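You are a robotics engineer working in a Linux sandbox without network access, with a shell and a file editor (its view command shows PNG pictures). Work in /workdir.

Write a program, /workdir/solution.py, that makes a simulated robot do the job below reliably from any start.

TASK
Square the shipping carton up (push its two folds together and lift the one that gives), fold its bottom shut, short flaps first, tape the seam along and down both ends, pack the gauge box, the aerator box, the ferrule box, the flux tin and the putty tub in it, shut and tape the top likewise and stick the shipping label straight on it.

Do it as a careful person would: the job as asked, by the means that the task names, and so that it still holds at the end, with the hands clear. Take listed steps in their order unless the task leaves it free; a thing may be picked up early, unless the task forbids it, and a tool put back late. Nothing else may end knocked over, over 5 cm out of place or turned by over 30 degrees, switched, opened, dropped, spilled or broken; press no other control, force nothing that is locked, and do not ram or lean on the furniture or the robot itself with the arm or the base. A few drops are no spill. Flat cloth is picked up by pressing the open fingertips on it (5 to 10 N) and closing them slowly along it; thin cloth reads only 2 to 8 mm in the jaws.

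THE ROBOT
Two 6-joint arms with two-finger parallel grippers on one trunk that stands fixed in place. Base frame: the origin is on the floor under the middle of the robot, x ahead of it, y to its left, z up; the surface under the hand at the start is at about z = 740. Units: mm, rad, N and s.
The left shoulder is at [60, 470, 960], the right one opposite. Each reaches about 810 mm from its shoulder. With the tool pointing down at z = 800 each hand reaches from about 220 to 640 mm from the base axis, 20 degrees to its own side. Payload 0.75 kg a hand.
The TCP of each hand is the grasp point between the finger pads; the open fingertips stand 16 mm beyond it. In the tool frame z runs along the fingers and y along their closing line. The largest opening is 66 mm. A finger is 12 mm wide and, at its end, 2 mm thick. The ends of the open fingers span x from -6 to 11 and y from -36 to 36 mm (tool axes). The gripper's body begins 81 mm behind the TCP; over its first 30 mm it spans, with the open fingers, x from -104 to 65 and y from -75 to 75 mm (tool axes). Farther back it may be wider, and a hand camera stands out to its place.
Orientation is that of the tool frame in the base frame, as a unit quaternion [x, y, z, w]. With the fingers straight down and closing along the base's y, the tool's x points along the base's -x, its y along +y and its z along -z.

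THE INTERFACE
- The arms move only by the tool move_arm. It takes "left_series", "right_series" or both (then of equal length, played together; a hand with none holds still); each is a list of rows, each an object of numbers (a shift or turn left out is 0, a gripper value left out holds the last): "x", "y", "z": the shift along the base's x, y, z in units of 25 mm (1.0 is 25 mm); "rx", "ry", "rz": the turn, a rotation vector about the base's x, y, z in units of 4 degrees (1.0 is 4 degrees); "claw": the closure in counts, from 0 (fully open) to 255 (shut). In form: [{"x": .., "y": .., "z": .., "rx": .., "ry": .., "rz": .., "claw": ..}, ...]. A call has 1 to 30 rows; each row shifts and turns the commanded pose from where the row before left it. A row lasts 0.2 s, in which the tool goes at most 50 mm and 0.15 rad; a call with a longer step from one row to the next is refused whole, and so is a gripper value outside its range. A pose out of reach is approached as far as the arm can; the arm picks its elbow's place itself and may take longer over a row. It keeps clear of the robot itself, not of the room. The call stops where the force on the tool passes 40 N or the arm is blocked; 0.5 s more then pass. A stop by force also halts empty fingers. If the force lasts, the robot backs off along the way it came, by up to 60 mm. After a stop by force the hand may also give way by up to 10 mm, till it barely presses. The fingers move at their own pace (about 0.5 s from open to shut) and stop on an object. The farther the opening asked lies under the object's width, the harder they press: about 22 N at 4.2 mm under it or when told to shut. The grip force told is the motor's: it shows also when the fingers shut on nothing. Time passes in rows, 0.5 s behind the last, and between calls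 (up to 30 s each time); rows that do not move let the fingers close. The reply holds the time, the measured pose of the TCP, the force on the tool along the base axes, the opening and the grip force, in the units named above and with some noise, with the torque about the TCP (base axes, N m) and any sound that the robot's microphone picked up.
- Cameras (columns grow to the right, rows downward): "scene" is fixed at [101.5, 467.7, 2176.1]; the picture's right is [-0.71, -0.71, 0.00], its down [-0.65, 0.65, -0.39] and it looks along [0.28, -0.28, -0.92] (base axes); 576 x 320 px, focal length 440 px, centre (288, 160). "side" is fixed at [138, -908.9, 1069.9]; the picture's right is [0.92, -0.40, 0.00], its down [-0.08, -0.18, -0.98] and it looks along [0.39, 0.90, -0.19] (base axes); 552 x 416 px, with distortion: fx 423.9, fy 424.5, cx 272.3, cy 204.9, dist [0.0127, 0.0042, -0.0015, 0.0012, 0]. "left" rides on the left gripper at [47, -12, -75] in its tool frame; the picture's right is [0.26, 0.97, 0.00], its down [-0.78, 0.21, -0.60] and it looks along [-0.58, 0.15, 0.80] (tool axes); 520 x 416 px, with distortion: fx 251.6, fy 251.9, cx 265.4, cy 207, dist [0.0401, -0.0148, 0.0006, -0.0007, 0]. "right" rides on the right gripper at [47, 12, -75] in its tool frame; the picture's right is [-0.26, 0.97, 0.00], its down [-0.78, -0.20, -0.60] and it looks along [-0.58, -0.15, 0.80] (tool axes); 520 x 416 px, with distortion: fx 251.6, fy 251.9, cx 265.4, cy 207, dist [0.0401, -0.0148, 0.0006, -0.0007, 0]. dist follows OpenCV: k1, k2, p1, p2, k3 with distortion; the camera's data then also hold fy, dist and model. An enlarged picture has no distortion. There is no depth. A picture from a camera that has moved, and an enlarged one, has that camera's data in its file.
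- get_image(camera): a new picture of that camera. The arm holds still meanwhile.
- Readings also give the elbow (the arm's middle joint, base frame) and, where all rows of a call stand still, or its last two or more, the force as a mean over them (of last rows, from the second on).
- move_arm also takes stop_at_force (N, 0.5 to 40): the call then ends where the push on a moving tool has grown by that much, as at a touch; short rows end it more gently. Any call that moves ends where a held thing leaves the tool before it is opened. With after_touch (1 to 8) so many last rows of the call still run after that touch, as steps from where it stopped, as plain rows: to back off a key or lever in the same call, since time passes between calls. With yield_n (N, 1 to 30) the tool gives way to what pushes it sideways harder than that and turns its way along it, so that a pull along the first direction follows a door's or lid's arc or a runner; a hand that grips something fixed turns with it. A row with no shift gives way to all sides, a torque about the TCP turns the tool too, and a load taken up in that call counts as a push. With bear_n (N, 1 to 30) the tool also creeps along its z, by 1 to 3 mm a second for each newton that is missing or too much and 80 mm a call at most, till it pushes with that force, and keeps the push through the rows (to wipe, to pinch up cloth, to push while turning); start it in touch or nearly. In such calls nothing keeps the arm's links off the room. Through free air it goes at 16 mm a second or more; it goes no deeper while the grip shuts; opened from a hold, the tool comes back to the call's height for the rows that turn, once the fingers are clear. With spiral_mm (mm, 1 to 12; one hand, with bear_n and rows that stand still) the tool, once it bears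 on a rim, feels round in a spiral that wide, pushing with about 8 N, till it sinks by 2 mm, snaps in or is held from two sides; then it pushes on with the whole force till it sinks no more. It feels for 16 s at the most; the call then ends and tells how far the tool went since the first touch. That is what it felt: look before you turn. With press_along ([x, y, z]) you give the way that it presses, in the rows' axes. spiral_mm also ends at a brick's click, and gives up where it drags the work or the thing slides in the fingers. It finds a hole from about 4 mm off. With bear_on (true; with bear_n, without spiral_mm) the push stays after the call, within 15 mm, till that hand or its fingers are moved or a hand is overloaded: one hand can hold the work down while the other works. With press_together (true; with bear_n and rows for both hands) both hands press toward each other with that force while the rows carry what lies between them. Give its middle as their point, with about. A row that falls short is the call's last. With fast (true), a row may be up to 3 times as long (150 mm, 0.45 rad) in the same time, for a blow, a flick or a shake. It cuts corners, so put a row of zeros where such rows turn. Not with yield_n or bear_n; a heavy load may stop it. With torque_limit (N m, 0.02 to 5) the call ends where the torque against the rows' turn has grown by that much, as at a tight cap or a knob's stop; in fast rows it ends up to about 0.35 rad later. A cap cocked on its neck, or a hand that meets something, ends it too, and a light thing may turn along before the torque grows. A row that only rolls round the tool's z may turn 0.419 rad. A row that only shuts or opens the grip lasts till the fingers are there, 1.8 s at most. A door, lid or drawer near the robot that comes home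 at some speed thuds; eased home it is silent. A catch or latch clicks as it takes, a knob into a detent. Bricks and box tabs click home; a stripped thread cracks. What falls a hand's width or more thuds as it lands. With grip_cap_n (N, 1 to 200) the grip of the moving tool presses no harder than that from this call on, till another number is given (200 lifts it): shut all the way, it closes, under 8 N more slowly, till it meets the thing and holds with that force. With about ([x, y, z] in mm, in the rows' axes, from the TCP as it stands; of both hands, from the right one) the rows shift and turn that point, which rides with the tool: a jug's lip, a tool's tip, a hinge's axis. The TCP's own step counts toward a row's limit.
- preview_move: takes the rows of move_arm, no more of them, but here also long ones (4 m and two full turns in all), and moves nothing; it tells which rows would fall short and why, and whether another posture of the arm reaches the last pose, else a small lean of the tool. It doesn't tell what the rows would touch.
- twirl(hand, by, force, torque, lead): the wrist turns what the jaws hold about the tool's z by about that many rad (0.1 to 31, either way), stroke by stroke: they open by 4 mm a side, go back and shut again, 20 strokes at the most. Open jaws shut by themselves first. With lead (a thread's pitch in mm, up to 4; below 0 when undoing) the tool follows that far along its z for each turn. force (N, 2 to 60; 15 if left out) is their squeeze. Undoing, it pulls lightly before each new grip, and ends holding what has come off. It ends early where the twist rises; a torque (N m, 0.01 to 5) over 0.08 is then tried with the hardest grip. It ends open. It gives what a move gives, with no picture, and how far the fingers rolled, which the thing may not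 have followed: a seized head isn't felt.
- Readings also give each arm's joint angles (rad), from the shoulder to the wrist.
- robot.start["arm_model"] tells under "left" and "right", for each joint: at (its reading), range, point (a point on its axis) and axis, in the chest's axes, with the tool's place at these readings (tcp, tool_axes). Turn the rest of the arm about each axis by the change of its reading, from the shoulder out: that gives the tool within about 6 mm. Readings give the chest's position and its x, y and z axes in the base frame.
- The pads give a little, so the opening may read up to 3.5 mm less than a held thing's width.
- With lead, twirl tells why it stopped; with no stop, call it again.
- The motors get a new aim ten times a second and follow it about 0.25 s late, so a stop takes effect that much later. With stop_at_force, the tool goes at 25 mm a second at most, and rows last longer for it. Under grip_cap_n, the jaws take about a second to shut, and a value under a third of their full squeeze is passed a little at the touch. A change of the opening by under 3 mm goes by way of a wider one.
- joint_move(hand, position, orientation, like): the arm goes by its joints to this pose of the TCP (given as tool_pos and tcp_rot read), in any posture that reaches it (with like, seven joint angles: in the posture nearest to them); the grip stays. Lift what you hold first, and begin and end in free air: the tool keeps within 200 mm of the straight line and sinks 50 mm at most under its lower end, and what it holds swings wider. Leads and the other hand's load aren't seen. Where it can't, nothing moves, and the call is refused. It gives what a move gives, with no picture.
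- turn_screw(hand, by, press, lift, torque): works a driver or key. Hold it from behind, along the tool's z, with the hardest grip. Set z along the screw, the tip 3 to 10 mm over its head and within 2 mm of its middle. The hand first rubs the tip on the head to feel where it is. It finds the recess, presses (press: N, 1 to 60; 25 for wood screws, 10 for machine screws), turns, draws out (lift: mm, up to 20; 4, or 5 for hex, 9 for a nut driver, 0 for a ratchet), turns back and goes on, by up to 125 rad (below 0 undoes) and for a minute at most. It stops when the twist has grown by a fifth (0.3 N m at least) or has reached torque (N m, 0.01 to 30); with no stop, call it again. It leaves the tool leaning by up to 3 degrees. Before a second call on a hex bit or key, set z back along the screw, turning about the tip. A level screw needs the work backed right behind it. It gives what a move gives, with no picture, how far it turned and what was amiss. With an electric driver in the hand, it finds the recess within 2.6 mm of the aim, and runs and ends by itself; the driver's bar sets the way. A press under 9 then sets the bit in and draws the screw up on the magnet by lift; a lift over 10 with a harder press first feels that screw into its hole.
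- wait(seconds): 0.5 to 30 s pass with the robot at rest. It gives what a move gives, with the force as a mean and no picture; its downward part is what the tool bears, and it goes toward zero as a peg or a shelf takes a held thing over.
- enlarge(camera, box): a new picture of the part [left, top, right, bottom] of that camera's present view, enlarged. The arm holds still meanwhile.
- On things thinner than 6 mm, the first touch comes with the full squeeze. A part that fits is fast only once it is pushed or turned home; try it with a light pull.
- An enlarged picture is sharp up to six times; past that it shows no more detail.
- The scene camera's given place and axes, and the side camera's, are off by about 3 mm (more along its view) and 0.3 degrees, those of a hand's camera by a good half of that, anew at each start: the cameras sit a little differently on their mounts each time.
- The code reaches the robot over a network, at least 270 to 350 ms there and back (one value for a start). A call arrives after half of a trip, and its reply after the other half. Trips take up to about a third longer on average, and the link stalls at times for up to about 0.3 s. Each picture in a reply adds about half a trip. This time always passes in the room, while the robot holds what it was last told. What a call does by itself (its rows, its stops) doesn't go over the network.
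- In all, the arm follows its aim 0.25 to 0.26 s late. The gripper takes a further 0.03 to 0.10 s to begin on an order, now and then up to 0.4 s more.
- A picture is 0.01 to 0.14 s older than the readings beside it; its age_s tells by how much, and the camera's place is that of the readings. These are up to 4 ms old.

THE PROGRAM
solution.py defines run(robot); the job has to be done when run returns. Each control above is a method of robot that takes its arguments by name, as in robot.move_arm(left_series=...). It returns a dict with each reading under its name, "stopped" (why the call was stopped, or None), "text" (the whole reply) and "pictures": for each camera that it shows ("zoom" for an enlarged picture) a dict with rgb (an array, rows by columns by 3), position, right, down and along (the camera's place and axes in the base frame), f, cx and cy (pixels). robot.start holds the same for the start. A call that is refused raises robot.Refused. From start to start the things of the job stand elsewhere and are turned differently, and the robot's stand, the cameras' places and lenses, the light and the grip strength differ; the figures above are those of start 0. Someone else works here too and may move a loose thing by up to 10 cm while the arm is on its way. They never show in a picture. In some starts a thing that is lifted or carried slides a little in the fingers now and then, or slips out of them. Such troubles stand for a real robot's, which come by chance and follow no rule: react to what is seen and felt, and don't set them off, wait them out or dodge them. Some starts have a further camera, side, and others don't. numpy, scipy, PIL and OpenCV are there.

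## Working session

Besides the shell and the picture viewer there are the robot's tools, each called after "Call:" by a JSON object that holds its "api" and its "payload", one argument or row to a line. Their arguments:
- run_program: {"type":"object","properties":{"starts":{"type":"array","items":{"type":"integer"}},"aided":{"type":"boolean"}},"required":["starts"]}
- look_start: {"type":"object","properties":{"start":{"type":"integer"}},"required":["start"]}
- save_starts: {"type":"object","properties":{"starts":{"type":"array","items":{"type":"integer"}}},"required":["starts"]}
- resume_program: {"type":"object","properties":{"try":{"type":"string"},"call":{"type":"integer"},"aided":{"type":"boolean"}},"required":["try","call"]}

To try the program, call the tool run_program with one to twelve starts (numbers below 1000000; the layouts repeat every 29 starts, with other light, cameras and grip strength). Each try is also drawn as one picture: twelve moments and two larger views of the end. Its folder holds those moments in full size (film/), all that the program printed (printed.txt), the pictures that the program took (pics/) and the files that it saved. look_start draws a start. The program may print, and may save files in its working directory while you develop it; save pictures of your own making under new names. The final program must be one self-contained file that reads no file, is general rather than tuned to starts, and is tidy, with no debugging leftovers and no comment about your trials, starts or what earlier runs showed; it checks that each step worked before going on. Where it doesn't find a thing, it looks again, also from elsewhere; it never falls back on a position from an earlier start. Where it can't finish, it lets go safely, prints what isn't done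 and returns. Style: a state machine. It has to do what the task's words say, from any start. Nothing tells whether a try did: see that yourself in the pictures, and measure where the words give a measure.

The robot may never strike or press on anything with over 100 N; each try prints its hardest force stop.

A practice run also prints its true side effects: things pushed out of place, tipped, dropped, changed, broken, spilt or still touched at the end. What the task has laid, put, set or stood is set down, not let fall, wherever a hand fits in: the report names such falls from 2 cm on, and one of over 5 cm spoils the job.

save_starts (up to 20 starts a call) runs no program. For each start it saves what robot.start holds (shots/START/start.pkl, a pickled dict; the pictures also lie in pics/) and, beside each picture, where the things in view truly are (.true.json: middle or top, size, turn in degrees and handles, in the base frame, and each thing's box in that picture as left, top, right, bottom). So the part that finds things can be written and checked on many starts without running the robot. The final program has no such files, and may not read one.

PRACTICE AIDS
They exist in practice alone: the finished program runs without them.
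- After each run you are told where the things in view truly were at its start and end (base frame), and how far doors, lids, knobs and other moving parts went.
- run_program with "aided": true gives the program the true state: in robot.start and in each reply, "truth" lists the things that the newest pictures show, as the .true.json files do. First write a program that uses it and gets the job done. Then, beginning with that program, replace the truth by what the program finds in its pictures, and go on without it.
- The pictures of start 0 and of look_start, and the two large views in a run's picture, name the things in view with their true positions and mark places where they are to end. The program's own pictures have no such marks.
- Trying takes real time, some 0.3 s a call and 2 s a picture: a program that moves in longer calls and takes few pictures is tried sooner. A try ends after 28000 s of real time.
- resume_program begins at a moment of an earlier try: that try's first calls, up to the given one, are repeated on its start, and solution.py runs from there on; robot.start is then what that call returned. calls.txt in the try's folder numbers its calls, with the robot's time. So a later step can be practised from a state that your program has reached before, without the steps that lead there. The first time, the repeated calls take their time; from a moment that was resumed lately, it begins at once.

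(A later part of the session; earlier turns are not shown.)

```bash
cd /workdir; cat fin/k_tape.py
```

```text
# ---------------------------------------------------------------- taping

class Taping:
    """The right hand runs the gun up one end, along the seam and down the other; the left holds the carton."""

    DIP, GRIP = 48, 40   # the fingers' slant to the handle, and their place on it

    def __init__(self, rig, eye):
        self.rig, self.eye, self.arm = rig, eye, rig.arm[RIGHT]
        self.home = None      # where the gun lay
        self.in_hand = None   # its axes in the tool's

    def grasps(self, gun, along):
        """Ways down to the handle and up again; some are curved or a little askew, to spare the wrist."""
        R = aim(gun.u * cos(self.DIP) - Z * sin(self.DIP), x=gun.u)
        grasps = [Pose(gun.at(along, 0, -2), rot(Z, askew) @ R, ZERO, OPEN) for askew in (0, 7, -7)]
        return [[shifted(grasp, 180 * Z + aside * gun.v), shifted(grasp, 75 * Z + 0.4 * aside * gun.v),
                 shifted(grasp, 45 * Z), grasp] for grasp in grasps for aside in (0, -40, 40, -80, 80)]

    def take(self):
        rig, thing = self.rig, self.eye.things['gun']
        for _ in range(4):
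            gun = self.eye.find('gun')
            plans = self.grasps(Frame(level(gun.origin, GUN_LEVEL), gun.yaw), self.GRIP)
            i = rig.enter(RIGHT, *plans, but=('gun', 'table', 'trunk'), bias=0.01)
            rig.go(RIGHT, plans[i][1], step=20, still=2)
            if self.eye.glance('gun', RIGHT, 25) and thing.frame().apart(gun) < 25:
                break
        else:
            raise Trouble('the tape gun does not keep its place')
        seen = thing.frame(GUN_LEVEL)
        self.home = self.home or seen
        high, low, over, grasp = self.grasps(seen, self.GRIP)[i]
        rig.go(RIGHT, over, step=15)
        rig.settle(RIGHT)
        rig.go(RIGHT, grasp, step=10)
        rig.settle(RIGHT)
        if not rig.clasp(RIGHT, 22):
            rig.grip({RIGHT: OPEN})
            rig.go(RIGHT, over, high)
            raise Trouble('the fingers missed the handle of the tape gun')
        rig.room.pop('gun', None)
        self.arm.weight, self.arm.held, self.in_hand = 2.5, (np.array([[100, 0, 100, 60]]),), np.eye(3)
        rig.go(RIGHT, *[pose._replace(gap=None) for pose in (over, low, high)], step=15, still=3)
        self.measure()

    def has_gun(self):
        if self.in_hand is not None and not 15 < self.arm.width < 42:
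            self.in_hand = None
            self.arm.let_go()
        return self.in_hand is not None

    def measure(self):
        """Finds how the gun sits in the fingers."""
        if not self.has_gun():
            raise Trouble('the tape gun has left the fingers')
        axes = aim(X * cos(self.DIP) - Z * sin(self.DIP), x=X).T
        self.arm.point, self.in_hand = self.eye.held_gun(axes, vec(self.GRIP, 0, -2))
        self.arm.held = (np.column_stack([self.arm.point + GUN_BALLS[:, :3] @ self.in_hand.T, GUN_BALLS[:, 3]]),)

    def put_back(self):
        rig = self.rig
        self.measure()
        along = float((-self.arm.point @ self.in_hand + ROLLER)[0])
        plans = [[pose._replace(gap=None) for pose in plan] for plan in self.grasps(self.home, along)]
        self.arm.point = TIP
        high, low, over, grasp = plans[rig.enter(RIGHT, *plans, but=('table', 'trunk'), bias=0.01)]
        rig.go(RIGHT, low, over, step=15)
        rig.settle(RIGHT)
        self.arm.weight = 0.0
        rig.go(RIGHT, shifted(grasp, 1 * Z), step=6, still=1)
        rig.grip({RIGHT: OPEN})
        self.arm.let_go()
        self.in_hand, self.eye.things['gun'].x[:] = None, (*self.home.origin[:2], self.home.yaw)
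        self.eye.enter_up('gun')
        rig.go(RIGHT, over, low, high, step=20)

    def roller(self, top, s, z, slant, along=0.0, down=0.0):
        """The pose with the roller s along the stroke and z over the carton's top, pushing as given."""
        nose = rot(top.v, slant) @ -Z
        R = np.column_stack([nose, np.cross(-top.v, nose), -top.v]) @ self.in_hand.T
        return touch(top.at(-s, 0, z), R, self.arm.point, -along * top.u - down * Z)

    def roll(self, top, steps):
        """Goes through the steps and makes up after each for what the roller is off along the free axes."""
        for free, *step in steps:
            self.rig.go(RIGHT, self.roller(top, *step), step=5, turn=3)
            miss = rot(Z, -top.yaw) @ self.arm.miss()
            self.rig.nudge(RIGHT, 0.7 * rot(Z, top.yaw) @ (miss * [axis in free for axis in 'uvz']))

    def holds(self, top):
        """The left hand on both flaps at the seam's end, on its way from there, and on the far flap's edge."""
        seam = touch(top.at(-85, 0), lean(top.u, 45), (9, 0, 16), -14 * Z, OPEN)
        aside = touch(top.at(-15, 66), lean(heading(top.yaw - 55), 50) @ rot(Z, -90), TIP, -16 * Z, 0)
        return seam, [shifted(seam, 30 * Z), shifted(aside, 45 * Z - 30 * top.u), shifted(aside, 20 * Z)], aside

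    def hold(self, top):
        rig = self.rig
        seam, between, aside = self.holds(top)
        rig.enter(LEFT, [shifted(seam, 100 * Z), seam, *between, aside])
        self.eye.confirm()
        rig.go(LEFT, shifted(seam, 70 * Z))
        rig.settle(LEFT)
        rig.go(LEFT, shifted(seam, 27 * Z)._replace(push=-4 * Z), seam, step=8, still=1)

    def stroke(self, top):
        rig = self.rig
        rig.enter(RIGHT, [self.roller(top, *k) for k in ((-165, 50, -25), (-165, -30, -15), (-150, -44, -3),
                                                         (-116, 12, -17), (146, 10, -50), (132, -42, -58))])
        self.measure()
        rig.go(RIGHT, self.roller(top, -165, -30, -15), self.roller(top, -150, -44, -3), step=15)
        rig.settle(RIGHT, rounds=3)
        self.roll(top, [('vz', -130, -40, -3, 4), ('vz', -130, -28, -5, 4), ('vz', -130, -10, -9, 4),
                        ('vz', -129, 6, -14, 3), ('v', -121, 13, -16, 2, 1), ('v', -104, 12, -17, 2, 5),
                        ('uv', -80, 12, -18, 2, 7), ('uv', -50, 12, -20, 2, 7), ('uv', -25, 12, -22, 2, 7)])
        _, between, aside = self.holds(top)
        rig.go(LEFT, *between, step=15)
        rig.settle(LEFT)
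        rig.go(LEFT, aside, step=8, still=1)
        self.roll(top, [('uv', 20, 12, -28, 2, 7), ('uv', 65, 12, -34, 2, 7), ('uv', 105, 12, -40, 2, 7),
                        ('uv', 130, 12, -45, 2, 7), ('v', 146, 3, -52, 1, 4), ('v', 132, -3, -58, -3, 3),
                        ('v', 132, -18, -58, -4, 3), ('v', 132, -32, -58, -4, 3)])
        self.roll(top, [('uvz', 175, -45, -50), ('uvz', 190, 0, -45)])
        rig.go(RIGHT, self.roller(top, 150, 70, -30), step=15)
        rig.go(RIGHT, shifted(self.roller(top, 60, 90, -30), -120 * top.v))
        rig.go(LEFT, shifted(aside, 40 * Z), shifted(aside, 120 * Z + 80 * top.v), step=20)

    def covered(self, picture, start, way, across, length):
        """For every 2 mm along a line of the carton, whether its middle is darker and more saturated than the card beside it."""
        points = start + np.arange(1, length, 2)[:, None, None] * way + vec(-52, -42, -8, 8, 42, 52)[:, None] * across
        saturation = picture.sample(picture.saturation, picture.pixel(points))
        return saturation[:, 2:4].min(1) > np.median(saturation[:, [0, 1, 4, 5]]) + 0.1

    def inspect(self, top):
        """The share of the seam that is taped, and how much of the first 40 mm down each end that a hand has a view of."""
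        picture = self.eye.look(SCENE, self.eye.things['carton'].points(), 30)
        share, ends = self.covered(picture, top.at(6 - LONG / 2, 0), top.u, top.v, LONG - 12).mean(), []
        for h, end in ((LEFT, -1), (RIGHT, 1)):
            edge = top.at(end * (LONG / 2 + BOARD), 0, -BOARD)
            picture = self.eye.peer(h, edge - 30 * Z, end * top.u)
            if picture:
                ends.append(2 * self.covered(picture, edge, -Z, top.v, 40).sum())
            self.eye.rest(h)
        return share, ends
```

```bash
cd /workdir; cat fin/y_job.py
```

```text
# ---------------------------------------------------------------- the job

class Job:
    """Each state looks at how things stand, does its part and names the next state."""

    STEPS = ('squaring the carton up', 'folding its bottom', 'taping its bottom', 'packing the five items',
             'folding its top', 'taping its top', 'sticking the label on')
    VISITS = {'clear': 10, 'slide': 9, 'square': 10, 'pack': 20, 'fold': 9, 'carry': 8, 'take_gun': 10, 'tape': 8, 'stow_gun': 10, 'inspect': 8}

    def __init__(self, robot):
        self.rig = rig = Rig(robot)
        self.eye = eye = Eye(rig)
        self.carton = eye.things['carton']
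        self.packing, self.squaring, self.folding = Packing(rig, eye), Squaring(rig, eye), Folding(rig, eye)
        self.carrying, self.taping, self.labelling = Carrying(rig, eye), Taping(rig, eye), Labelling(rig, eye)
        self.rim, self.calibrated = RIM_ON_FLAPS, set()
        self.done, self.strokes = set(), 0

    def locate(self, over=0.0):
        """The middle of the standing carton's rim, seen with the free hands out of the way."""
        self.eye.rest(*(h for h in SIDES if not self.rig.arm[h].held))
        self.eye.find('carton')
        return self.carton.frame(self.rim + over)

    def tick(self, bottom, top=None):
        self.done.add(self.STEPS[bottom if top is None or self.rim == RIM_ON_FLAPS else top])

    def survey(self):
        rig, eye = self.rig, self.eye
        rig.room['unseen'] = [upright((600, 0, TABLE), 0, (700, 1300, 200))]
        eye.rest(*SIDES)
        del rig.room['unseen']
        for names, middle, reach in ((('signboard', 'gun', 'carton', 'label'), (500, 0), 700), (ITEMS, (480, 200), 330)):
            picture = eye.look(SCENE, np.array([[*middle, TABLE]]), reach)
            for name in names:
                eye.spot(name, picture, 330)
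        for name, thing in eye.things.items():
            if thing.found:
                eye.glance(name, SCENE, 30)
        return 'calibrate'

    def calibrate(self):
        for h in SIDES:
            if h not in self.calibrated:
                self.eye.calibrate(h)
                self.calibrated.add(h)
        for name, thing in self.eye.things.items():
            if not thing.found:
                self.eye.find(name)
        return 'clear'

    def clear(self):
        self.eye.find('carton')
        self.packing.clear(self.squaring.lane())
        return 'slide'

    def slide(self):
        self.eye.rest(*SIDES)
        at, site = self.eye.find('carton'), self.squaring.site()
        if site.apart(at) < 5:
            return 'square'
        self.squaring.slide(site)
        return 'slide'

    def square(self):
        at = self.eye.find('carton')
        if self.carton.x[3] < 50 and not self.squaring.suits(at, -4):
            return 'clear'
        if self.carton.x[3] < 15:
            self.squaring.open()
        elif self.carton.x[3] < 80:
            self.squaring.bend()
        else:
            return 'stand'
        return 'square'

    def stand(self):
        if self.carton.shape is lying_carton:
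            self.eye.find('carton')
            self.squaring.stand()
        return 'place'

    def place(self):
        try:
            at = self.locate()
        except Trouble:
            self.squaring.expect(STANDING_PLACE, 88)
            return 'square'
        if at.apart(FOLDING_PLACE) < 25:
            self.tick(0)
            return 'fold'
        self.squaring.place()
        return 'place'

    def fold(self):
        top = self.locate()
        if top.apart(FOLDING_PLACE) > 45:
            return 'place' if self.rim == RIM_ON_FLAPS and not self.folding.begun else 'carry'
        if not self.folding.covered and (self.folding.begun or self.carton.x[6:].max() > 3):
            self.folding.splay(top, 30 + 1.5 * min(max(*self.carton.x[6:], 0), 25))
            top = self.locate()
        if self.folding.covered:
            self.folding.both_longs(top)
        elif self.rim == RIM_ON_FLAPS:
            self.folding.bottom(top, self.locate)
        else:
            self.folding.top(top)
        self.tick(1, 4)
        self.strokes = 0
        return 'take_gun'

    def take_gun(self):
        if not self.taping.has_gun():
            self.eye.rest(*SIDES)
            self.taping.take()
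        return 'tape'

    def tape(self):
        if not self.taping.has_gun():
            return 'take_gun'
        top = self.locate(BOARD / 2)
        self.taping.measure()
        self.taping.hold(top)
        self.strokes += 1
        self.taping.stroke(top)
        return 'stow_gun'

    def stow_gun(self):
        if not self.taping.has_gun():
            self.taping.take()
        self.taping.put_back()
        return 'inspect'

    def inspect(self):
        self.folding.expect(0, 90, 90, 90, 90)
        share, ends = self.taping.inspect(self.locate(BOARD / 2))
        if share > 0.85 and min(ends, default=40) >= 30:
            self.tick(2, 5)
        elif self.strokes < 3:
            return 'take_gun'
        return 'turn' if self.rim == RIM_ON_FLAPS else 'take_label'

    def turn(self):
        if self.rim == RIM_ON_FLAPS:
            self.locate()
            self.carrying.turn_over()
            self.rim = RIM_ON_BOTTOM
        return 'splay'

    def splay(self):
        top = self.locate()
        if top.apart(PACKING_PLACE) > 45:
            self.carrying.carry(PACKING_PLACE, self.rim - 40)
        elif self.carton.x[6:].max() > -40:
            self.folding.splay(top, 98)
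        else:
            return 'pack'
        return 'splay'

    def pack(self):
        if len(self.packing.packed) == len(ITEMS):
            self.tick(3)
            return 'carry'
        self.packing.pack(self.packing.next_item())
        return 'pack'

    def carry(self):
        if self.locate().apart(FOLDING_PLACE) < 30:
            return 'fold'
        self.carrying.carry(FOLDING_PLACE, self.rim - 40)
        return 'carry'

    def take_label(self):
        if not self.rig.arm[RIGHT].held:
            self.labelling.take(self.locate(BOARD / 2))
        return 'lay_label'

    def lay_label(self):
        if self.rig.arm[RIGHT].held:
            self.labelling.lay(self.locate(BOARD / 2))
        return 'rub_label'

    def rub_label(self):
        self.labelling.rub(self.carton.frame(self.rim + BOARD / 2))
        askew = self.labelling.askew(self.locate(BOARD / 2))
        if askew is not None and abs(askew) < 8:
            self.tick(6)
        return None

    def attempt(self, action):
        """What an action gives; or, where it runs into trouble, that trouble."""
        try:
            return action()
        except (Trouble, self.rig.robot.Refused) as trouble:
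            return Trouble(trouble)

    def recover(self):
        """Writes off what has left the fingers and draws the hands back."""
        self.taping.has_gun()
        for h in SIDES:
            self.packing.has(h)
        self.rig.back_off()

    def withdraw(self):
        """Sets down whatever the hands still hold and takes them clear."""
        self.attempt(self.packing.empty_hands)
        if self.taping.has_gun():
            self.attempt(self.taping.put_back)
        elif self.rig.arm[RIGHT].held and RIGHT not in self.packing.holding:
            self.attempt(self.labelling.put_back)
        self.attempt(lambda: self.eye.rest(*SIDES))

    def run(self, state='survey'):
        visits = Counter()
        while state and visits[state] < self.VISITS.get(state, 6):
            visits[state] += 1
            outcome = self.attempt(getattr(self, state))
            if isinstance(outcome, Trouble):
                print(f'{state}: {outcome}')
                self.attempt(self.recover)
            else:
                state = outcome
        self.withdraw()
        for step in self.STEPS:
            if step not in self.done:
                print('Not done:', step)
```

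```bash
cd /workdir; cat fin/a_base.py fin/c_rig.py
```

```text
import copy
import functools
import itertools
import math
import re
from collections import Counter, namedtuple

import cv2
import numpy as np
from scipy.spatial.transform import Rotation

# ---------------------------------------------------------------- geometry (mm, degrees, N)

TABLE = 740.0
SIDES = LEFT, RIGHT = 'left', 'right'
SIGN, OTHER = {LEFT: 1.0, RIGHT: -1.0}, {LEFT: RIGHT, RIGHT: LEFT}
X, Y, Z = np.eye(3)
ZERO = np.zeros(3)
TIP = 16.0 * Z
CUBE = np.array(list(itertools.product((-1.0, 1.0), repeat=3)))

# Where a hand is to be, the force it is to push with there, and its opening (None: as it is).
Pose = namedtuple('Pose', 'p R push gap', defaults=(ZERO, None))
Box = namedtuple('Box', 'centre R half')


class Trouble(Exception):
    """A step did not go as planned."""


def vec(*a):
    return np.array(a, float)


def norm(v):
    return float(np.linalg.norm(v))


def unit(v):
    return np.asarray(v, float) / norm(v)


def sin(deg):
    return math.sin(math.radians(deg))


def cos(deg):
    return math.cos(math.radians(deg))


def heading(deg):
    return vec(cos(deg), sin(deg), 0)


def bearing(v):
    return math.degrees(math.atan2(v[1], v[0]))


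def wrap(deg, period=360):
    return (deg + period / 2) % period - period / 2


def level(p, z):
    return vec(p[0], p[1], z)


def spin(w):
    """The rotation by the vector w (rad)."""
    return cv2.Rodrigues(np.asarray(w, float))[0]


def rot(axis, deg):
    return spin(unit(axis) * math.radians(deg))


def turn_between(A, B):
    """The rotation vector (rad) that takes A to B."""
    return Rotation.from_matrix(B @ A.T).as_rotvec()


def angle(A, B):
    return math.degrees(math.acos(np.clip((np.trace(B @ A.T) - 1) / 2, -1, 1)))


def aim(z, y=None, x=None):
    """The tool's orientation with the fingers along z and the closing line near y, or its x near x."""
    z = unit(z)
    x = unit(np.cross(np.cross(z, x) if y is None else y, z))
    return np.column_stack([x, np.cross(z, x), z])


def lean(way, dip):
    """Fingers pointing along a level direction and down by dip, closing level, the camera below."""
    return aim(way * cos(dip) - Z * sin(dip), x=-way * sin(dip) - Z * cos(dip))


def touch(point, R, tip=TIP, push=ZERO, gap=None):
    """The pose that brings a point of the tool to a point of the room."""
    return Pose(point - R @ np.asarray(tip, float), R, push, gap)


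def shifted(pose, by):
    return Pose(pose.p + by, pose.R, ZERO, pose.gap)


def blend(a, b, t, point=ZERO):
    """The pose at t on the way from a to b, on which the given point of the tool goes straight."""
    R = spin(turn_between(a.R, b.R) * t) @ a.R
    p = (a.p + a.R @ point) * (1 - t) + (b.p + b.R @ point) * t - R @ point
    return Pose(p, R, a.push * (1 - t) + b.push * t, b.gap)


def upright(centre, yaw, size):
    return Box(np.asarray(centre, float), rot(Z, yaw), np.asarray(size, float) / 2)


def corners(box):
    return box.centre + (CUBE * box.half) @ box.R.T


def bounds(points):
    """The box round a symmetric set of points."""
    centre = points.mean(0)
    R = np.linalg.svd(points - centre, full_matrices=False)[2].T
    return Box(centre, R, np.abs((points - centre) @ R).max(0))


def distance(points, box):
    """Signed distance of points from a box."""
    q = np.abs((points - box.centre) @ box.R) - box.half
    return np.linalg.norm(np.maximum(q, 0), axis=-1) + np.minimum(q.max(-1), 0)


# ---------------------------------------------------------------- moving the arms

LAG = np.radians([0.3, 0.6, 0.5, 0.22, 0.18, 0.28])   # by which friction keeps each joint behind its aim
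STIFFNESS = vec(70, 220, 220, 35, 65, 12) * 1000      # N mm / rad
SAG = (3.6, 4.0, 5.0)                                 # weight of upper arm, forearm and hand that the motors leave
OPEN = 66.0


class Arm:
    """One arm: what it reads, how far that is off, and what it was last told."""

    def __init__(self, side, reply):
        self.side = side
        self.error = np.zeros(9)   # of the joints' readings (degrees) and of the shoulder's place
        self.let_go()
        self.read(reply)
        self.restart(sag=1)
        self.lapsed = False

    def let_go(self):
        self.point, self.weight, self.held = TIP, 0.0, ()

    def read(self, reply):
        h = self.side
        self.joints = np.array(reply[h + '_joint angles'], float)[[0, 1, 3, 4, 5, 6]]
        self.reading = Pose(np.array(reply[h + '_tool_pos'], float),
                            Rotation.from_quat(reply[h + '_tcp_rot']).as_matrix())
        self.width = reply[h + '_gripper_width']

    def correct(self, pose, joints, error=None):
        """The true pose of something that rides on the hand, from the pose read for it."""
        error = self.error if error is None else error
        p0, R0 = forward(self.side, joints)[:2]
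        p1, R1 = forward(self.side, joints + np.radians(error[:6]))[:2]
        D = R1 @ R0.T
        return Pose(p1 + error[6:] + D @ (pose.p - p0), D @ pose.R)

    def recalibrate(self, error):
        self.q = self.q + np.radians(error - self.error)[:6]
        self.error = error
        self.goal = self.pose_in(self.q)

    def pose_in(self, q):
        p, R = forward(self.side, q)[:2]
        return Pose(p + self.error[6:], R)

    def pose(self):
        return self.correct(self.reading, self.joints)

    def miss(self):
        """From where the tool's working point is to where it should be."""
        now = self.pose()
        return self.goal.p - now.p + (self.goal.R - now.R) @ self.point

    def laden(self):
        return bool(self.held or self.weight)

    def restart(self, keep_aim=False, sag=0.7, push=ZERO):
        """Reckons the commanded pose from where the arm has sagged to; the next call puts the arm back on its aim."""
        self.lapsed, self.play, self.q = True, np.zeros(6), self.joints + np.radians(self.error[:6])
        if not keep_aim:
            self.goal, self.trim = self.pose(), np.zeros(3)
        self.told = blend(self.reading, self.command(self.pose()._replace(push=push)), sag)
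        if not self.laden():
            self.gap = self.width

    def reckon(self):
        """A free hand that rests far from its aim shows that a stop has left the commanded pose elsewhere than thought."""
        now = self.pose()
        self.told = Pose(self.told.p + now.p - self.goal.p, now.R @ self.goal.R.T @ self.told.R)

    def balls(self, q=None):
        return arm_balls(self.side, self.q if q is None else q, self.gap, self.held)

    def command(self, pose):
        """The pose to ask for so that the soft arm gets to this one and pushes as wanted."""
        q = posture_near(self.side, Pose(pose.p + self.trim - self.error[6:], pose.R), self.q)
        self.play = np.clip(self.play + (q - self.q) / math.radians(0.4), -1, 1)
        self.q = q
        p, R, axes, joints = forward(self.side, q)
        torque = np.cross(axes, p + R @ self.point - joints) @ pose.push
        loads = [((joints[1] + joints[2]) / 2, SAG[0], 2), ((joints[2] + joints[3]) / 2, SAG[1], 3),
                 (joints[3] + 90 * R[:, 2], SAG[2], 6), (p + R @ self.point / 2, self.weight, 6)]
        for centre, weight, n in loads:
            torque[:n] += np.cross(axes[:n], centre - joints[:n])[:, 2] * weight
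        return Pose(*forward(self.side, q - np.radians(self.error[:6]) + LAG * self.play + torque / STIFFNESS)[:2])

    def row(self, pose):
        """The next row of move_arm on the way to a pose."""
        want = self.command(pose)
        shift, turn = want.p - self.told.p, turn_between(self.told.R, want.R)
        shift *= min(1, 49 / (norm(shift) + 1e-9))
        turn *= min(1, 0.148 / (norm(turn) + 1e-9))
        self.told, self.goal, self.lapsed = Pose(self.told.p + shift, spin(turn) @ self.told.R), pose, False
        steps = zip(('x', 'y', 'z', 'rx', 'ry', 'rz'), [*shift / 25, *np.degrees(turn) / 4])
        row = {name: float(step) for name, step in steps if abs(step) > 1e-6}
        if pose.gap is not None and abs(pose.gap - self.gap) > 3:
            row['claw'], self.gap = claw(pose.gap), pose.gap
        return row


def claw(gap):
    return round(255 * (1 - min(max(gap, 0), OPEN) / OPEN))


class Rig:
    """Both arms and the cameras; `room` holds the boxes that free moves keep away from."""

    def __init__(self, robot):
        self.robot = robot
        self.arm = {h: Arm(h, robot.start) for h in SIDES}
        self.room = {'trunk': [TRUNK], 'table': [upright((600, 0, TABLE - 200), 0, (800, 1500, 400))]}
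        self.heard = []

    def call(self, name, **arguments):
        reply = getattr(self.robot, name)(**arguments)
        for arm in self.arm.values():
            if arm.side + '_tool_pos' in reply:
                arm.read(reply)
        self.heard += [line[7:] for line in reply['text'].split('\n') if line.startswith('heard')]
        return reply

    def play(self, series, patience=4):
        """Plays a pose a row, and goes on after harmless stops; says why it was cut short, if it was."""
        while True:
            count = len(next(iter(series.values())))
            if not count:
                return None
            moving = set(series)
            series = {**{h: [arm.goal] * count for h, arm in self.arm.items() if arm.lapsed}, **series}
            reply = self.call('move_arm', **{h + '_series': list(map(self.arm[h].row, series[h][:30])) for h in series})
            why = reply['stopped'] or next((line for line in reply['text'].split('\n') if 'out of reach' in line), None)
            done = 30
            if why:
                blamed = [h for h in SIDES if h + ' hand' in why] or SIDES
                short = re.search(r'short by ([\d.]+) mm', why)
                harmless = (float(short[1]) < 25 if short else 'left the tool' in why
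                            and not any(self.arm[h].laden() for h in blamed))
                for h in SIDES if reply['stopped'] else series:
                    arm, keep_aim = self.arm[h], harmless and patience > 0 or h not in (*moving, *blamed)
                    if reply['stopped']:
                        arm.restart(keep_aim)
                    else:
                        arm.restart(keep_aim, 1, arm.goal.push if keep_aim else ZERO)
                if not harmless or patience == 0:
                    return why
                done, patience = min(int(re.search(r'row (\d+)', why)[1]), count - 1) or 1, patience - 1
            series = {h: series[h][done:] for h in moving}

    def move(self, paths, step=35, turn=7, still=0, must=True, patience=4):
        """Leads each hand through its poses, the two in step, by at most step mm and turn degrees a row."""
        paths = {h: [path] if isinstance(path, Pose) else path for h, path in paths.items()}
        series = {h: [self.arm[h].goal._replace(gap=self.arm[h].gap)] for h in paths}
        for i in range(max(map(len, paths.values()))):
            legs = {h: (series[h][-1], path[min(i, len(path) - 1)]) for h, path in paths.items()}
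            n = max(1, *(math.ceil(max((norm(b.p - a.p) + 1.5 * norm(b.push - a.push)) / step, angle(a.R, b.R) / turn))
                         for a, b in legs.values()))
            for h, (a, b) in legs.items():
                change = 0 if b.gap is None else b.gap - a.gap
                stages = max(1, int(abs(change) / 5))
                series[h] += [blend(a, b, k / n, self.arm[h].point)._replace(gap=a.gap + change * (k * stages // n) / stages)
                              for k in range(1, n + 1)]
        why = self.play({h: poses[1:] + poses[-1:] * still for h, poses in series.items()}, patience)
        if why and must:
            raise Trouble('a move was cut short: ' + why[:90])
        return not why

    def go(self, h, *poses, **pace):
        return self.move({h: list(poses)}, **pace)

    def shift(self, h, by, **pace):
        return self.go(h, shifted(self.arm[h].goal, by), **pace)

    def settle(self, *hands, rounds=2):
        """Takes out what the free hands are still off their aim, but for the part that is likely to be friction."""
        for limit in [2] + [4] * (rounds - 1) + [7]:
            off = {h: (self.arm[h].miss(), self.arm[h].trim) for h in hands if norm(self.arm[h].miss()) > limit}
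            if not off:
                return
            for h, (miss, _) in off.items():
                self.nudge(h, miss - 0.35 * np.clip(miss, -4, 4))
            self.move({h: self.arm[h].goal for h in off}, still=1)
            for h, (miss, trim) in off.items():
                if norm(self.arm[h].miss()) > max(8, 0.8 * norm(miss)):   # it has met something
                    self.arm[h].trim, hands = trim, [k for k in hands if k != h]

    def nudge(self, h, by):
        trim = self.arm[h].trim + by
        self.arm[h].trim = trim * min(1, 30 / (norm(trim) + 1e-9))

    def follow(self, paths, limit=math.inf, **pace):
        """Like move, but makes up after each pose for what the work has held the hands back by, up to a limit."""
        before = {h: self.arm[h].trim for h in paths}
        for i in range(max(map(len, paths.values()))):
            poses = {h: path[min(i, len(path) - 1)] for h, path in paths.items()}
            if not self.move(poses, must=False, **pace):
                self.move(poses, **pace)
            for h in paths:
                if norm(self.arm[h].miss()) > limit:
                    raise Trouble(f'something holds the {h} hand back')
                self.nudge(h, 0.6 * self.arm[h].miss())
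        for h in paths:
            self.arm[h].trim = before[h]

    def see_through(self, paths, **pace):
        """Like move, for a load that must not be left in mid-air: after a stop it goes on from the nearest pose."""
        for _ in range(3):
            if self.move(paths, must=False, **pace):
                return
            h = next(iter(paths))
            now = self.arm[h].goal
            i = np.argmin([norm(pose.p - now.p) + 2 * angle(pose.R, now.R) for pose in paths[h]])
            paths = {h: path[min(i + 1, len(path) - 1):] for h, path in paths.items()}

    def back_off(self):
        """Takes the pressure off and draws the hands away; only a thing that one hand holds stays in it."""
        ways = {}
        for h, arm in self.arm.items():
            arm.goal, arm.trim, arm.lapsed = arm.pose(), np.zeros(3), True
            if not arm.held:
                arm.let_go()
            if clearance(arm.balls(), self.obstacles(('trunk',))) < 40:
                back = ZERO if arm.held else -45 * arm.goal.R[:, 2]
                ways[h] = [shifted(arm.goal, back), shifted(arm.goal, back + 70 * Z + 20 * unit(shoulder(h) - arm.goal.p))]
        pinching = {h: min(arm.width + 25, OPEN) for h, arm in self.arm.items() if not arm.held and 1.5 < arm.width < 30}
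        if pinching:
            self.grip(pinching)
        if ways:
            self.move(ways, step=15, must=False)

    def grip(self, gaps):
        """Opens or shuts resting hands; a gap of zero grips hard."""
        for h in gaps:
            self.arm[h].gap = math.inf
        self.play({h: [self.arm[h].goal._replace(gap=gap)] * 3 for h, gap in gaps.items()})

    def holds(self, h, width, leeway=6):
        return max(width - leeway, 1) < self.arm[h].width < min(width + leeway, OPEN - 3)

    def clasp(self, h, width, leeway=6):
        """Shuts a hand; tells whether something of that width is in it."""
        self.grip({h: 0})
        return self.holds(h, width, leeway)

    def wait(self, seconds):
        self.call('wait', seconds=seconds)

    def obstacles(self, but=()):
        return [box for name, boxes in self.room.items() if name not in but for box in boxes]

    def rate(self, h, poses, but=None, squeeze=0):
        """The best posture to begin the poses in, and a mark for them that is above zero if they can be done."""
        best = None
        for q in postures(h, poses[0]):
            way = trace(h, poses, q)
            mark = min(ease(way), 0.3)
            if but is not None and mark > 0:
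                gap = OPEN if poses[0].gap is None else poses[0].gap
                balls = np.vstack([arm_balls(h, k, gap, self.arm[h].held) for k in way])
                mark = min(mark, (clearance(balls, self.obstacles(but)) + squeeze) / 60)
            mark *= 1 - (0.03 * np.abs(q - self.arm[h].q).sum() + 0.4 * (q[4] < 0)) * np.sign(mark)
            if best is None or mark > best[0]:
                best = mark, q
        return best

    def enter(self, h, *plans, but=None, bias=0.0):
        """Goes through free air to the first pose of the best plan, and tells which that is."""
        marks = [self.rate(h, plan, but) for plan in plans]
        i = max(range(len(plans)), key=lambda k: marks[k][0] - bias * k)
        if marks[i][0] < -0.08:
            raise Trouble(f'the {h} arm has no good way to do the next move')
        self.travel(h, marks[i][1], plans[i][0].gap)
        return i

    def routes(self, h, q):
        """Lists of postures from the present one to q, the shorter ones first."""
        def raised(k, by):
            p, R = forward(h, k)[:2]
            inward = unit(level(shoulder(h) - p, 0))
            for back in (0, 40, 80, 120):
                high = posture_near(h, Pose(p + by * Z + back * inward, R), k)
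                if high[2] > 0.5 and np.abs(high - k).max() < 1.2 and (np.clip(high, Q_MIN, Q_MAX) == high).all():
                    return high
            return k - vec(0, by / 450, 0, 0, 0, 0)

        now = self.arm[h].q
        yield [now, q]
        for a, b in sorted(itertools.product((0, 70, 150, 250), repeat=2), key=sum)[1:]:
            yield [now, raised(now, a), raised(q, b), q]
        for a, yaw in itertools.product((70, 150), ((now[0] + q[0]) / 2, 0.2)):
            start, end = raised(now, a), raised(q, a)
            yield [now, start, vec(yaw, -0.6, 1.9, *start[3:]), vec(yaw, -0.6, 1.9, *end[3:]), end, q]

    def travel(self, h, q, gap=None):
        """Takes the arm to a posture by a way that keeps clear of the room and of the other arm."""
        arm, other, boxes = self.arm[h], self.arm[OTHER[h]].balls(), self.obstacles()
        ends = [clearance(arm.balls(k), boxes, other) for k in (arm.q, q)]
        best = None
        for route in self.routes(h, q):
            way = [k for a, b in zip(route, route[1:]) for k in between(a, b)]
            room = [clearance(arm.balls(k), boxes, other) - min(25, ends[0] + 4 * i, ends[1] + 4 * (len(way) - 1 - i))
                    for i, k in enumerate(way)]
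            if best is None or min(room, default=0) > best[0]:
                best = min(room, default=0), way
            if best[0] > -3:
                break
        if best[0] < -20:
            raise Trouble(f'no free way for the {h} arm')
        arm.trim = np.zeros(3)
        for bent_up, way in itertools.groupby(best[1] or [q], key=lambda k: k[4] > 0):
            way = list(way)
            if bent_up != (arm.q[4] > 0):
                self.jump(h, way[0])
            if (not self.go(h, *map(arm.pose_in, way), step=48, turn=8.4, must=False, patience=0)
                    or np.abs(arm.joints - way[-1]).max() > 0.5):
                self.jump(h, way[-1])
        if norm(arm.miss()) > 8:
            arm.reckon()
        if gap is not None and abs(gap - arm.gap) > 3:
            self.grip({h: gap})

    def jump(self, h, q):
        """Lets the robot itself find the way to a posture."""
        arm = self.arm[h]
        arm.q, pose = q, arm.pose_in(q)
        want = arm.command(pose)
        try:
            reply = self.call('joint_move', hand=h, position=want.p.tolist(), like=np.insert(q, 2, 0).tolist(),
                              orientation=Rotation.from_matrix(want.R).as_quat().tolist())
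        except self.robot.Refused as refusal:
            arm.q = arm.joints + np.radians(arm.error[:6])
            raise Trouble(f'the {h} arm cannot get there: {refusal}')
        arm.told, arm.goal, arm.lapsed = want, pose, False
        if reply['stopped']:
            for each in self.arm.values():
                each.restart(each is not arm)
            raise Trouble('a move was cut short: ' + reply['stopped'][:90])
```

```bash
cd /workdir; cat fin/d_things.py fin/e_sight.py
```

```text
# ---------------------------------------------------------------- the things of the job

LONG, SHORT, FLAP, BOARD = 240.0, 170.0, 85.0, 3.5   # the carton's inner length and width, a flap's depth
LONG_WALL, SHORT_WALL = 101.0, 94.0                  # the walls' heights
END, SIDE = (LONG + BOARD) / 2, (SHORT + BOARD) / 2  # from the carton's middle to the hinges of its flaps
RIM_ON_FLAPS, RIM_ON_BOTTOM = TABLE + FLAP + LONG_WALL, TABLE + BOARD / 2 + LONG_WALL
LABEL, FEEDER = vec(114, 76, 0.4), vec(120, 118, 75)
SIGNBOARD = vec(150, 420, 265)
ROLL, ROLLER = vec(131.5, 26, 0), vec(235, -33.5, 0)   # from the middle of the gun's handle, which points along x
HANDLE = np.vstack([vec(8, 0, 0) + CUBE * (63, *half) for half in ((11, 12), (7, 16))])
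GUN_LEVEL = TABLE + 29
# Balls that fill the gun, from its roller.
GUN_BALLS = np.array([[0, 0, w, 13] for w in (-16, 0, 16)] + [[-30, 15, w, 18] for w in (-12, 12)]
                     + [[-105 + 28 * cos(a), 59.5 + 28 * sin(a), 0, 28] for a in range(0, 360, 45)]
                     + [[s, 33.5, 0, 16] for s in range(-290, -160, 30)], float)
CIRCLE = np.array([[cos(a), sin(a), z] for a in range(0, 360, 12) for z in (-1, 1)])

Item = namedtuple('Item', 'colour size round')
ITEMS = {'gauge box': Item('green', vec(78, 54, 36), False), 'aerator box': Item('blue', vec(60, 45, 30), False),
         'ferrule box': Item('purple', vec(70, 40, 28), False), 'flux tin': Item('red', vec(54, 54, 24), True),
         'putty tub': Item('yellow', vec(54, 54, 38), True)}


class Frame:
    """A place with a heading: u runs along it, v to the left of it."""

    def __init__(self, origin, yaw):
        self.origin, self.yaw = np.asarray(origin, float), float(yaw)
        self.u, self.v = heading(yaw), heading(yaw + 90)

    def at(self, i, j, z=0.0):
        return self.origin + i * self.u + j * self.v + z * Z

    def of(self, p):
        return (p - self.origin) @ rot(Z, self.yaw)

    def toward(self, other, t):
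        return Frame(self.origin + t * (other.origin - self.origin), self.yaw + t * wrap(other.yaw - self.yaw))

    def apart(self, other, lever=120):
        """By how much a point at the lever's end differs between two frames."""
        return norm((self.origin - other.origin)[:2]) + lever * abs(math.radians(wrap(self.yaw - other.yaw)))

    def box(self, centre, size):
        return upright(self.at(*centre), self.yaw, size)


# A shape turns numbers (x, y, heading, ...) into convex parts, each given by its corners.

def carton_parts(centre, a, w, t, skew, upper, lower):
    """Long walls along a and facing w, the short ones at the skew to them; t points to the upper flaps."""
    b, n = a * cos(skew) + w * sin(skew), w * cos(skew) - a * sin(skew)
    walls = [(-LONG / 2 * a, b, n, SHORT, SHORT_WALL), (LONG / 2 * a, b, -n, SHORT, SHORT_WALL),
             (-SHORT / 2 * b, a, -w, LONG, LONG_WALL), (SHORT / 2 * b, a, w, LONG, LONG_WALL)]
    parts = []
    for (middle, along, out, length, height), *bends in zip(walls, upper, lower):
        middle = centre + middle + BOARD / 2 * out
        parts.append(middle + CUBE @ [along * length / 2, out * BOARD / 2, t * height / 2])
        for way, bend in zip((t, -t), bends):
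            d, m = way * cos(bend) - out * sin(bend), out * cos(bend) + way * sin(bend)
            parts.append(middle + way * height / 2 + d * FLAP / 2
                         + CUBE @ [along * (length / 2 - BOARD), d * FLAP / 2, m * BOARD / 2])
    return parts


def lying_carton(x):
    """x: the middle of the wall that it lies on, its heading, and how far it is opened."""
    at = Frame(level(x, TABLE + BOARD), x[2])
    return carton_parts(at.at(SHORT / 2 * cos(x[3]), 0, SHORT / 2 * sin(x[3])), at.u, Z, at.v, x[3], [0] * 4, [0] * 4)


def standing_carton(rim):
    """x: its middle, its heading, its skew, and the bends of the upper flaps at -u, +u, -v and +v."""
    lower = [0 if rim == RIM_ON_FLAPS else 90] * 4
    return lambda x: carton_parts(level(x, rim - LONG_WALL / 2), heading(x[2]), heading(x[2] + 90), Z, x[3], x[4:], lower)


def solid(size, foot=TABLE, corners_of=CUBE):
    return lambda x: [level(x, foot + size[2] / 2) + (corners_of * size / 2) @ rot(Z, x[2]).T]


def gun_parts(handle, R):
    return [handle + HANDLE @ R.T, handle + (ROLL + CIRCLE * (53.5, 53.5, 24)) @ R.T]


def lying_gun(x):
    return gun_parts(level(x, GUN_LEVEL), rot(Z, x[2]))


def gun_bulk(x):
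    return lying_gun(x) + [corners(Frame(level(x, GUN_LEVEL), x[2]).box((200, -15, 0), (100, 70, 58)))]


def feeder(x):
    return [corners(Frame(level(x, TABLE), x[2]).box((26, 0, FEEDER[2] / 2), FEEDER)), *solid(LABEL, TABLE + FEEDER[2])(x)]


def signboard(x):
    """x: the middle of its foot and the way that it leans."""
    at = Frame(level(x, TABLE), x[2])
    return [np.array([at.at(k * SIGNBOARD[0], j * SIGNBOARD[1], k * SIGNBOARD[2]) for k in (0, 1) for j in (-0.5, 0.5)])]

# ---------------------------------------------------------------- finding shapes in pictures

# Hue and its leeway, and the saturations between which a pixel comes to count, all against the table's grey.
COLOURS = {'brown': (63, 24, 0.12, 0.38), 'orange': (64, 12, 0.56, 0.72), 'red': (32, 14, 0.25, 0.6),
           'yellow': (78, 11, 0.5, 0.8), 'green': (162, 35, 0.12, 0.32), 'blue': (-115, 30, 0.16, 0.4),
           'purple': (-28, 30, 0.12, 0.3)}
UNSEEN = 0.35   # what a hidden pixel counts for in a search

Edges = namedtuple('Edges', 'a b t normal pixel')   # at t between two corners, the outline crosses this pixel
Fit = namedtuple('Fit', 'x match seen')             # the share of the visible outline that is met, the visible share


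def ramp(value, low, high):
    return np.clip((value - low) / (high - low), 0, 1)


def tint(rgb):
    logs = np.log(rgb.astype(np.float32) + 6)
    return np.stack([logs[..., 0] - logs[..., 1], (logs[..., 0] + logs[..., 1]) / 2 - logs[..., 2]], -1)


class Picture:
    """A pinhole picture; the columns of its camera's R are right, down and along."""

    def __init__(self, data):
        self.rgb = np.ascontiguousarray(data['rgb'])
        left, _, right = np.linalg.svd(np.column_stack([data['right'], data['down'], data['along']]))
        self.camera = self.reported = Pose(np.array(data['position'], float), left @ right)
        self.f, self.centre = float(data['f']), vec(data['cx'], data['cy']) - 0.5
        self.size = np.array(self.rgb.shape[1::-1])

    def pixel(self, points, camera=None):
        camera = camera or self.camera
        q = (points - camera.p) @ camera.R
        return q[..., :2] / np.maximum(q[..., 2:], 10) * self.f + self.centre

    def shows(self, pixels):
        return ((pixels >= 0) & (pixels <= self.size - 1)).all(-1)

    def scale(self, points):
        """Pixels to the millimetre at these points."""
        return self.f / np.maximum((points - self.camera.p) @ self.camera.R[:, 2], 30)

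    def sample(self, image, pixels, outside=0.0):
        return cv2.remap(image, pixels.astype(np.float32), None, cv2.INTER_LINEAR, borderValue=outside)

    def table(self, middle, reach):
        """The colours of the table, or of what hides it, round a point."""
        steps = np.linspace(-reach, reach, 40)
        pixels = self.pixel(np.stack(np.meshgrid(middle[0] + steps, middle[1] + steps, [TABLE]), -1)[:, :, 0])
        return self.sample(self.rgb, pixels)[self.shows(pixels)]

    def grey(self, middle, reach):
        """The table's tint: the commonest among the lighter pixels that are not brown."""
        colours = self.table(middle, reach)
        tints = tint(colours[colours.min(1) > 45])
        grey = np.median(tints[tints[:, 1] < np.percentile(tints[:, 1], 40)], 0)
        for _ in range(5):
            off = np.linalg.norm(tints - grey, axis=1)
            grey = tints[off <= max(0.06, off.min())].mean(0)
        return grey

    def lightness(self, grey, middle, reach, usual):
        """The table's lightness round a point."""
        colours = self.table(middle, reach)
        plain = colours[(np.linalg.norm(tint(colours) - grey, axis=1) < 0.15) & (colours.min(1) > 35)]
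        return float(np.percentile(plain.mean(1), 60)) if len(plain) > 40 else usual

    def develop(self, grey, lightness):
        """Works out hue, saturation and lightness against the table's."""
        smooth = cv2.GaussianBlur(self.rgb.astype(np.float32), (0, 0), 0.7)
        a, b = np.moveaxis(tint(smooth) - grey.astype(np.float32), -1, 0)
        self.hue, self.saturation, self.light = np.degrees(np.arctan2(b, a)), np.hypot(a, b), smooth.mean(2) / lightness
        self.dark = ((self.light < 0.56) & (self.saturation < 0.3) | (self.light < 0.17)).astype(np.float32)
        return self

    def screen(self, balls):
        """Counts the dull pixels behind these balls as hidden."""
        behind = np.zeros_like(self.dark)
        for pixel, radius in zip(self.pixel(balls[:, :3]), balls[:, 3] * self.scale(balls[:, :3])):
            cv2.circle(behind, tuple(int(k) for k in np.clip(pixel, -1e4, 1e4)), int(radius), 1, cv2.FILLED)
        self.dark = np.maximum(self.dark, behind * ((self.light < 0.95) & (self.saturation < 0.15)))

    def share(self, *colours):
        """For each pixel, how far it is of one of the colours."""
        shares = []
        for colour in colours:
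            if colour == 'white':
                shares.append(ramp(self.light, 1.2, 1.45) * ramp(self.saturation, 0.3, 0.2))
            else:
                hue, leeway, low, high = COLOURS[colour]
                shares.append(ramp(self.saturation, low, high) * ramp(self.light, 0.1, 0.2)
                              * ramp(np.abs(wrap(self.hue - hue)), 1.3 * leeway, 0.7 * leeway))
        return np.minimum(sum(shares), 1).astype(np.float32)

    def cover(self, parts):
        return fill([self.pixel(part) for part in parts], self.size)


def fill(polygons, size):
    image = np.zeros(size[::-1], np.float32)
    for points in polygons:
        cv2.fillConvexPoly(image, cv2.convexHull(np.clip(points * 16, -1e6, 1e6).round().astype(np.int32)), 1, shift=4)
    return image


def search(picture, share, shape, x, reach, turns, cell):
    """The place and heading near x where the shape covers most of the colour and has least of it round about."""
    eye = picture.camera.p
    height = np.vstack(shape(x))[:, 2].mean()
    shadows = [[(eye[:2] - x[:2] + (part - eye)[:, :2] * (height - eye[2]) / (part[:, 2:] - eye[2])) / cell
                for part in shape(x + turn * np.eye(len(x))[2])] for turn in turns]
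    n, m = int(np.abs(np.vstack(sum(shadows, []))).max()) + 7, (np.ones(2) * reach / cell).astype(int)
    spans = [x[i] + cell * np.arange(-n - m[i], n + m[i] + 1) for i in (0, 1)]
    pixels = picture.pixel(np.stack(np.meshgrid(*spans, [height]), -1)[:, :, 0])
    plan, sure = picture.sample(np.maximum(share, UNSEEN * picture.dark), pixels, UNSEEN), picture.sample(share, pixels)
    best = None
    for turn, shadow in zip(turns, shadows):
        inside = fill([part + n for part in shadow], (2 * n + 1, 2 * n + 1))
        around = cv2.dilate(inside, np.ones((11, 11))) - inside
        marks = cv2.matchTemplate(plan, inside / inside.sum() - around / around.sum(), cv2.TM_CCORR)
        covered = cv2.matchTemplate(sure, inside / inside.sum(), cv2.TM_CCORR)
        marks = np.minimum(marks, 2 * covered)
        j, i = np.unravel_index(marks.argmax(), marks.shape)
        if best is None or marks[j, i] > best[0]:
            best = marks[j, i], x + np.r_[cell * (i - m[0]), cell * (j - m[1]), turn, np.zeros(len(x) - 3)]
    return best


def outline(picture, share, parts, reach):
    """Where the colour ends within reach of the parts' outline; how many points of it are in sight, and of how many."""
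    points = np.vstack(parts)
    pixels, scale = picture.pixel(points), float(np.median(picture.scale(points)))
    found, first = [], 0
    for part in parts:
        hull = first + cv2.convexHull(pixels[first:first + len(part)].astype(np.float32), returnPoints=False)[:, 0]
        for a, b in zip(hull, np.roll(hull, -1)):
            n = math.ceil(norm(points[a] - points[b]) / 4 - 0.3)
            found += [(a, b, (i + 0.5) / n) for i in range(n)]
        first += len(part)
    a, b, t = np.array(found).T
    a, b, t = a.astype(int), b.astype(int), t[:, None]
    middle, along = picture.pixel(points[a] * (1 - t) + points[b] * t), pixels[b] - pixels[a]
    normal = along[:, ::-1] * (1, -1) / (np.linalg.norm(along, axis=1, keepdims=True) + 1e-9)
    width, span = max(3, round(2 * scale)), max(2, round(reach * scale))
    rims = cv2.findContours(picture.cover(parts).astype(np.uint8), cv2.RETR_EXTERNAL, cv2.CHAIN_APPROX_SIMPLE)[0]
    cover = cv2.drawContours(np.zeros_like(share), rims, -1, 1, cv2.FILLED)
    free = picture.sample(cover, middle[:, None] + normal[:, None] * vec(2, 2 + width)[:, None]).max(1) < 0.2
    if not free.any():
        return Edges(a[free], b[free], t[free], normal[free], middle[free]), 0, 1
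    free = np.flatnonzero(free)[np.unique((middle[free] / (3 * scale)).round(), return_index=True, axis=0)[1]]
    a, b, t, middle, normal = a[free], b[free], t[free], middle[free], normal[free]
    lines = middle[:, None] + normal[:, None] * (np.arange(-span - width, span + width) + 0.5)[:, None]
    sums, dark = (np.pad(np.cumsum(values, 1), ((0, 0), (1, 0))) / width for values in
                  (picture.sample(share, lines), np.maximum(picture.sample(picture.dark, lines), ~picture.shows(lines))))
    inner, outer = sums[:, width:-width] - sums[:, :-2 * width], sums[:, 2 * width:] - sums[:, width:-width]
    hidden = dark[:, 2 * width:] - dark[:, width:-width] > 0.4
    steps = np.where(hidden, 0, inner - outer)
    rows, k = np.arange(len(a)), (steps - 0.25 * np.abs(np.linspace(-1, 1, 2 * span + 1))).argmax(1)
    good = steps[rows, k] > 0.5
    offset = k - span + (inner + outer - 1)[rows, k] * width * 0.5
    edges = Edges(*(value[good] for value in (a, b, t, normal, middle + normal * offset[:, None])))
    return edges, int((good | ~hidden[:, span - 2:span + 3].any(1)).sum()), len(a)


def misfit(picture, edges, parts, camera=None):
    """By how many millimetres the parts' outline is off the edges."""
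    points = np.vstack(parts)
    points = points[edges.a] * (1 - edges.t) + points[edges.b] * edges.t
    return ((picture.pixel(points, camera) - edges.pixel) * edges.normal).sum(1) / picture.scale(points)


def solve(errors, x, expected, spread, tolerance, rounds=3):
    """Robust least squares, with each number believed to lie within its spread of the expected value."""
    for _ in range(rounds):
        error = errors(x)
        slopes = np.column_stack([errors(x + step) - error for step in np.diag(spread / 100)]) * 100
        weighted = slopes.T * (0.3 / (1 + (error / tolerance) ** 2))
        x = x - spread * np.linalg.solve(weighted @ slopes + np.eye(len(x)), weighted @ error + (x - expected) / spread)
    return x


def fit(picture, share, shape, x, spread, reaches=(10, 6, 4, 3), expected=None):
    """Draws a shape onto the edges of its colour."""
    expected, spread = x if expected is None else expected, np.array(spread, float)
    for reach in reaches:
        edges, visible, whole = outline(picture, share, shape(x), reach)
        if len(edges.a) < 6:
            return Fit(x, 0.0, 0.0)
        x = solve(lambda k: misfit(picture, edges, shape(k)), x, expected, spread, reach / 3)
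    leeway = 1.5 + 0.5 / float(picture.scale(shape(x)[0][0]))
    return Fit(x, float((np.abs(misfit(picture, edges, shape(x))) < leeway).sum()) / visible, visible / whole)
```

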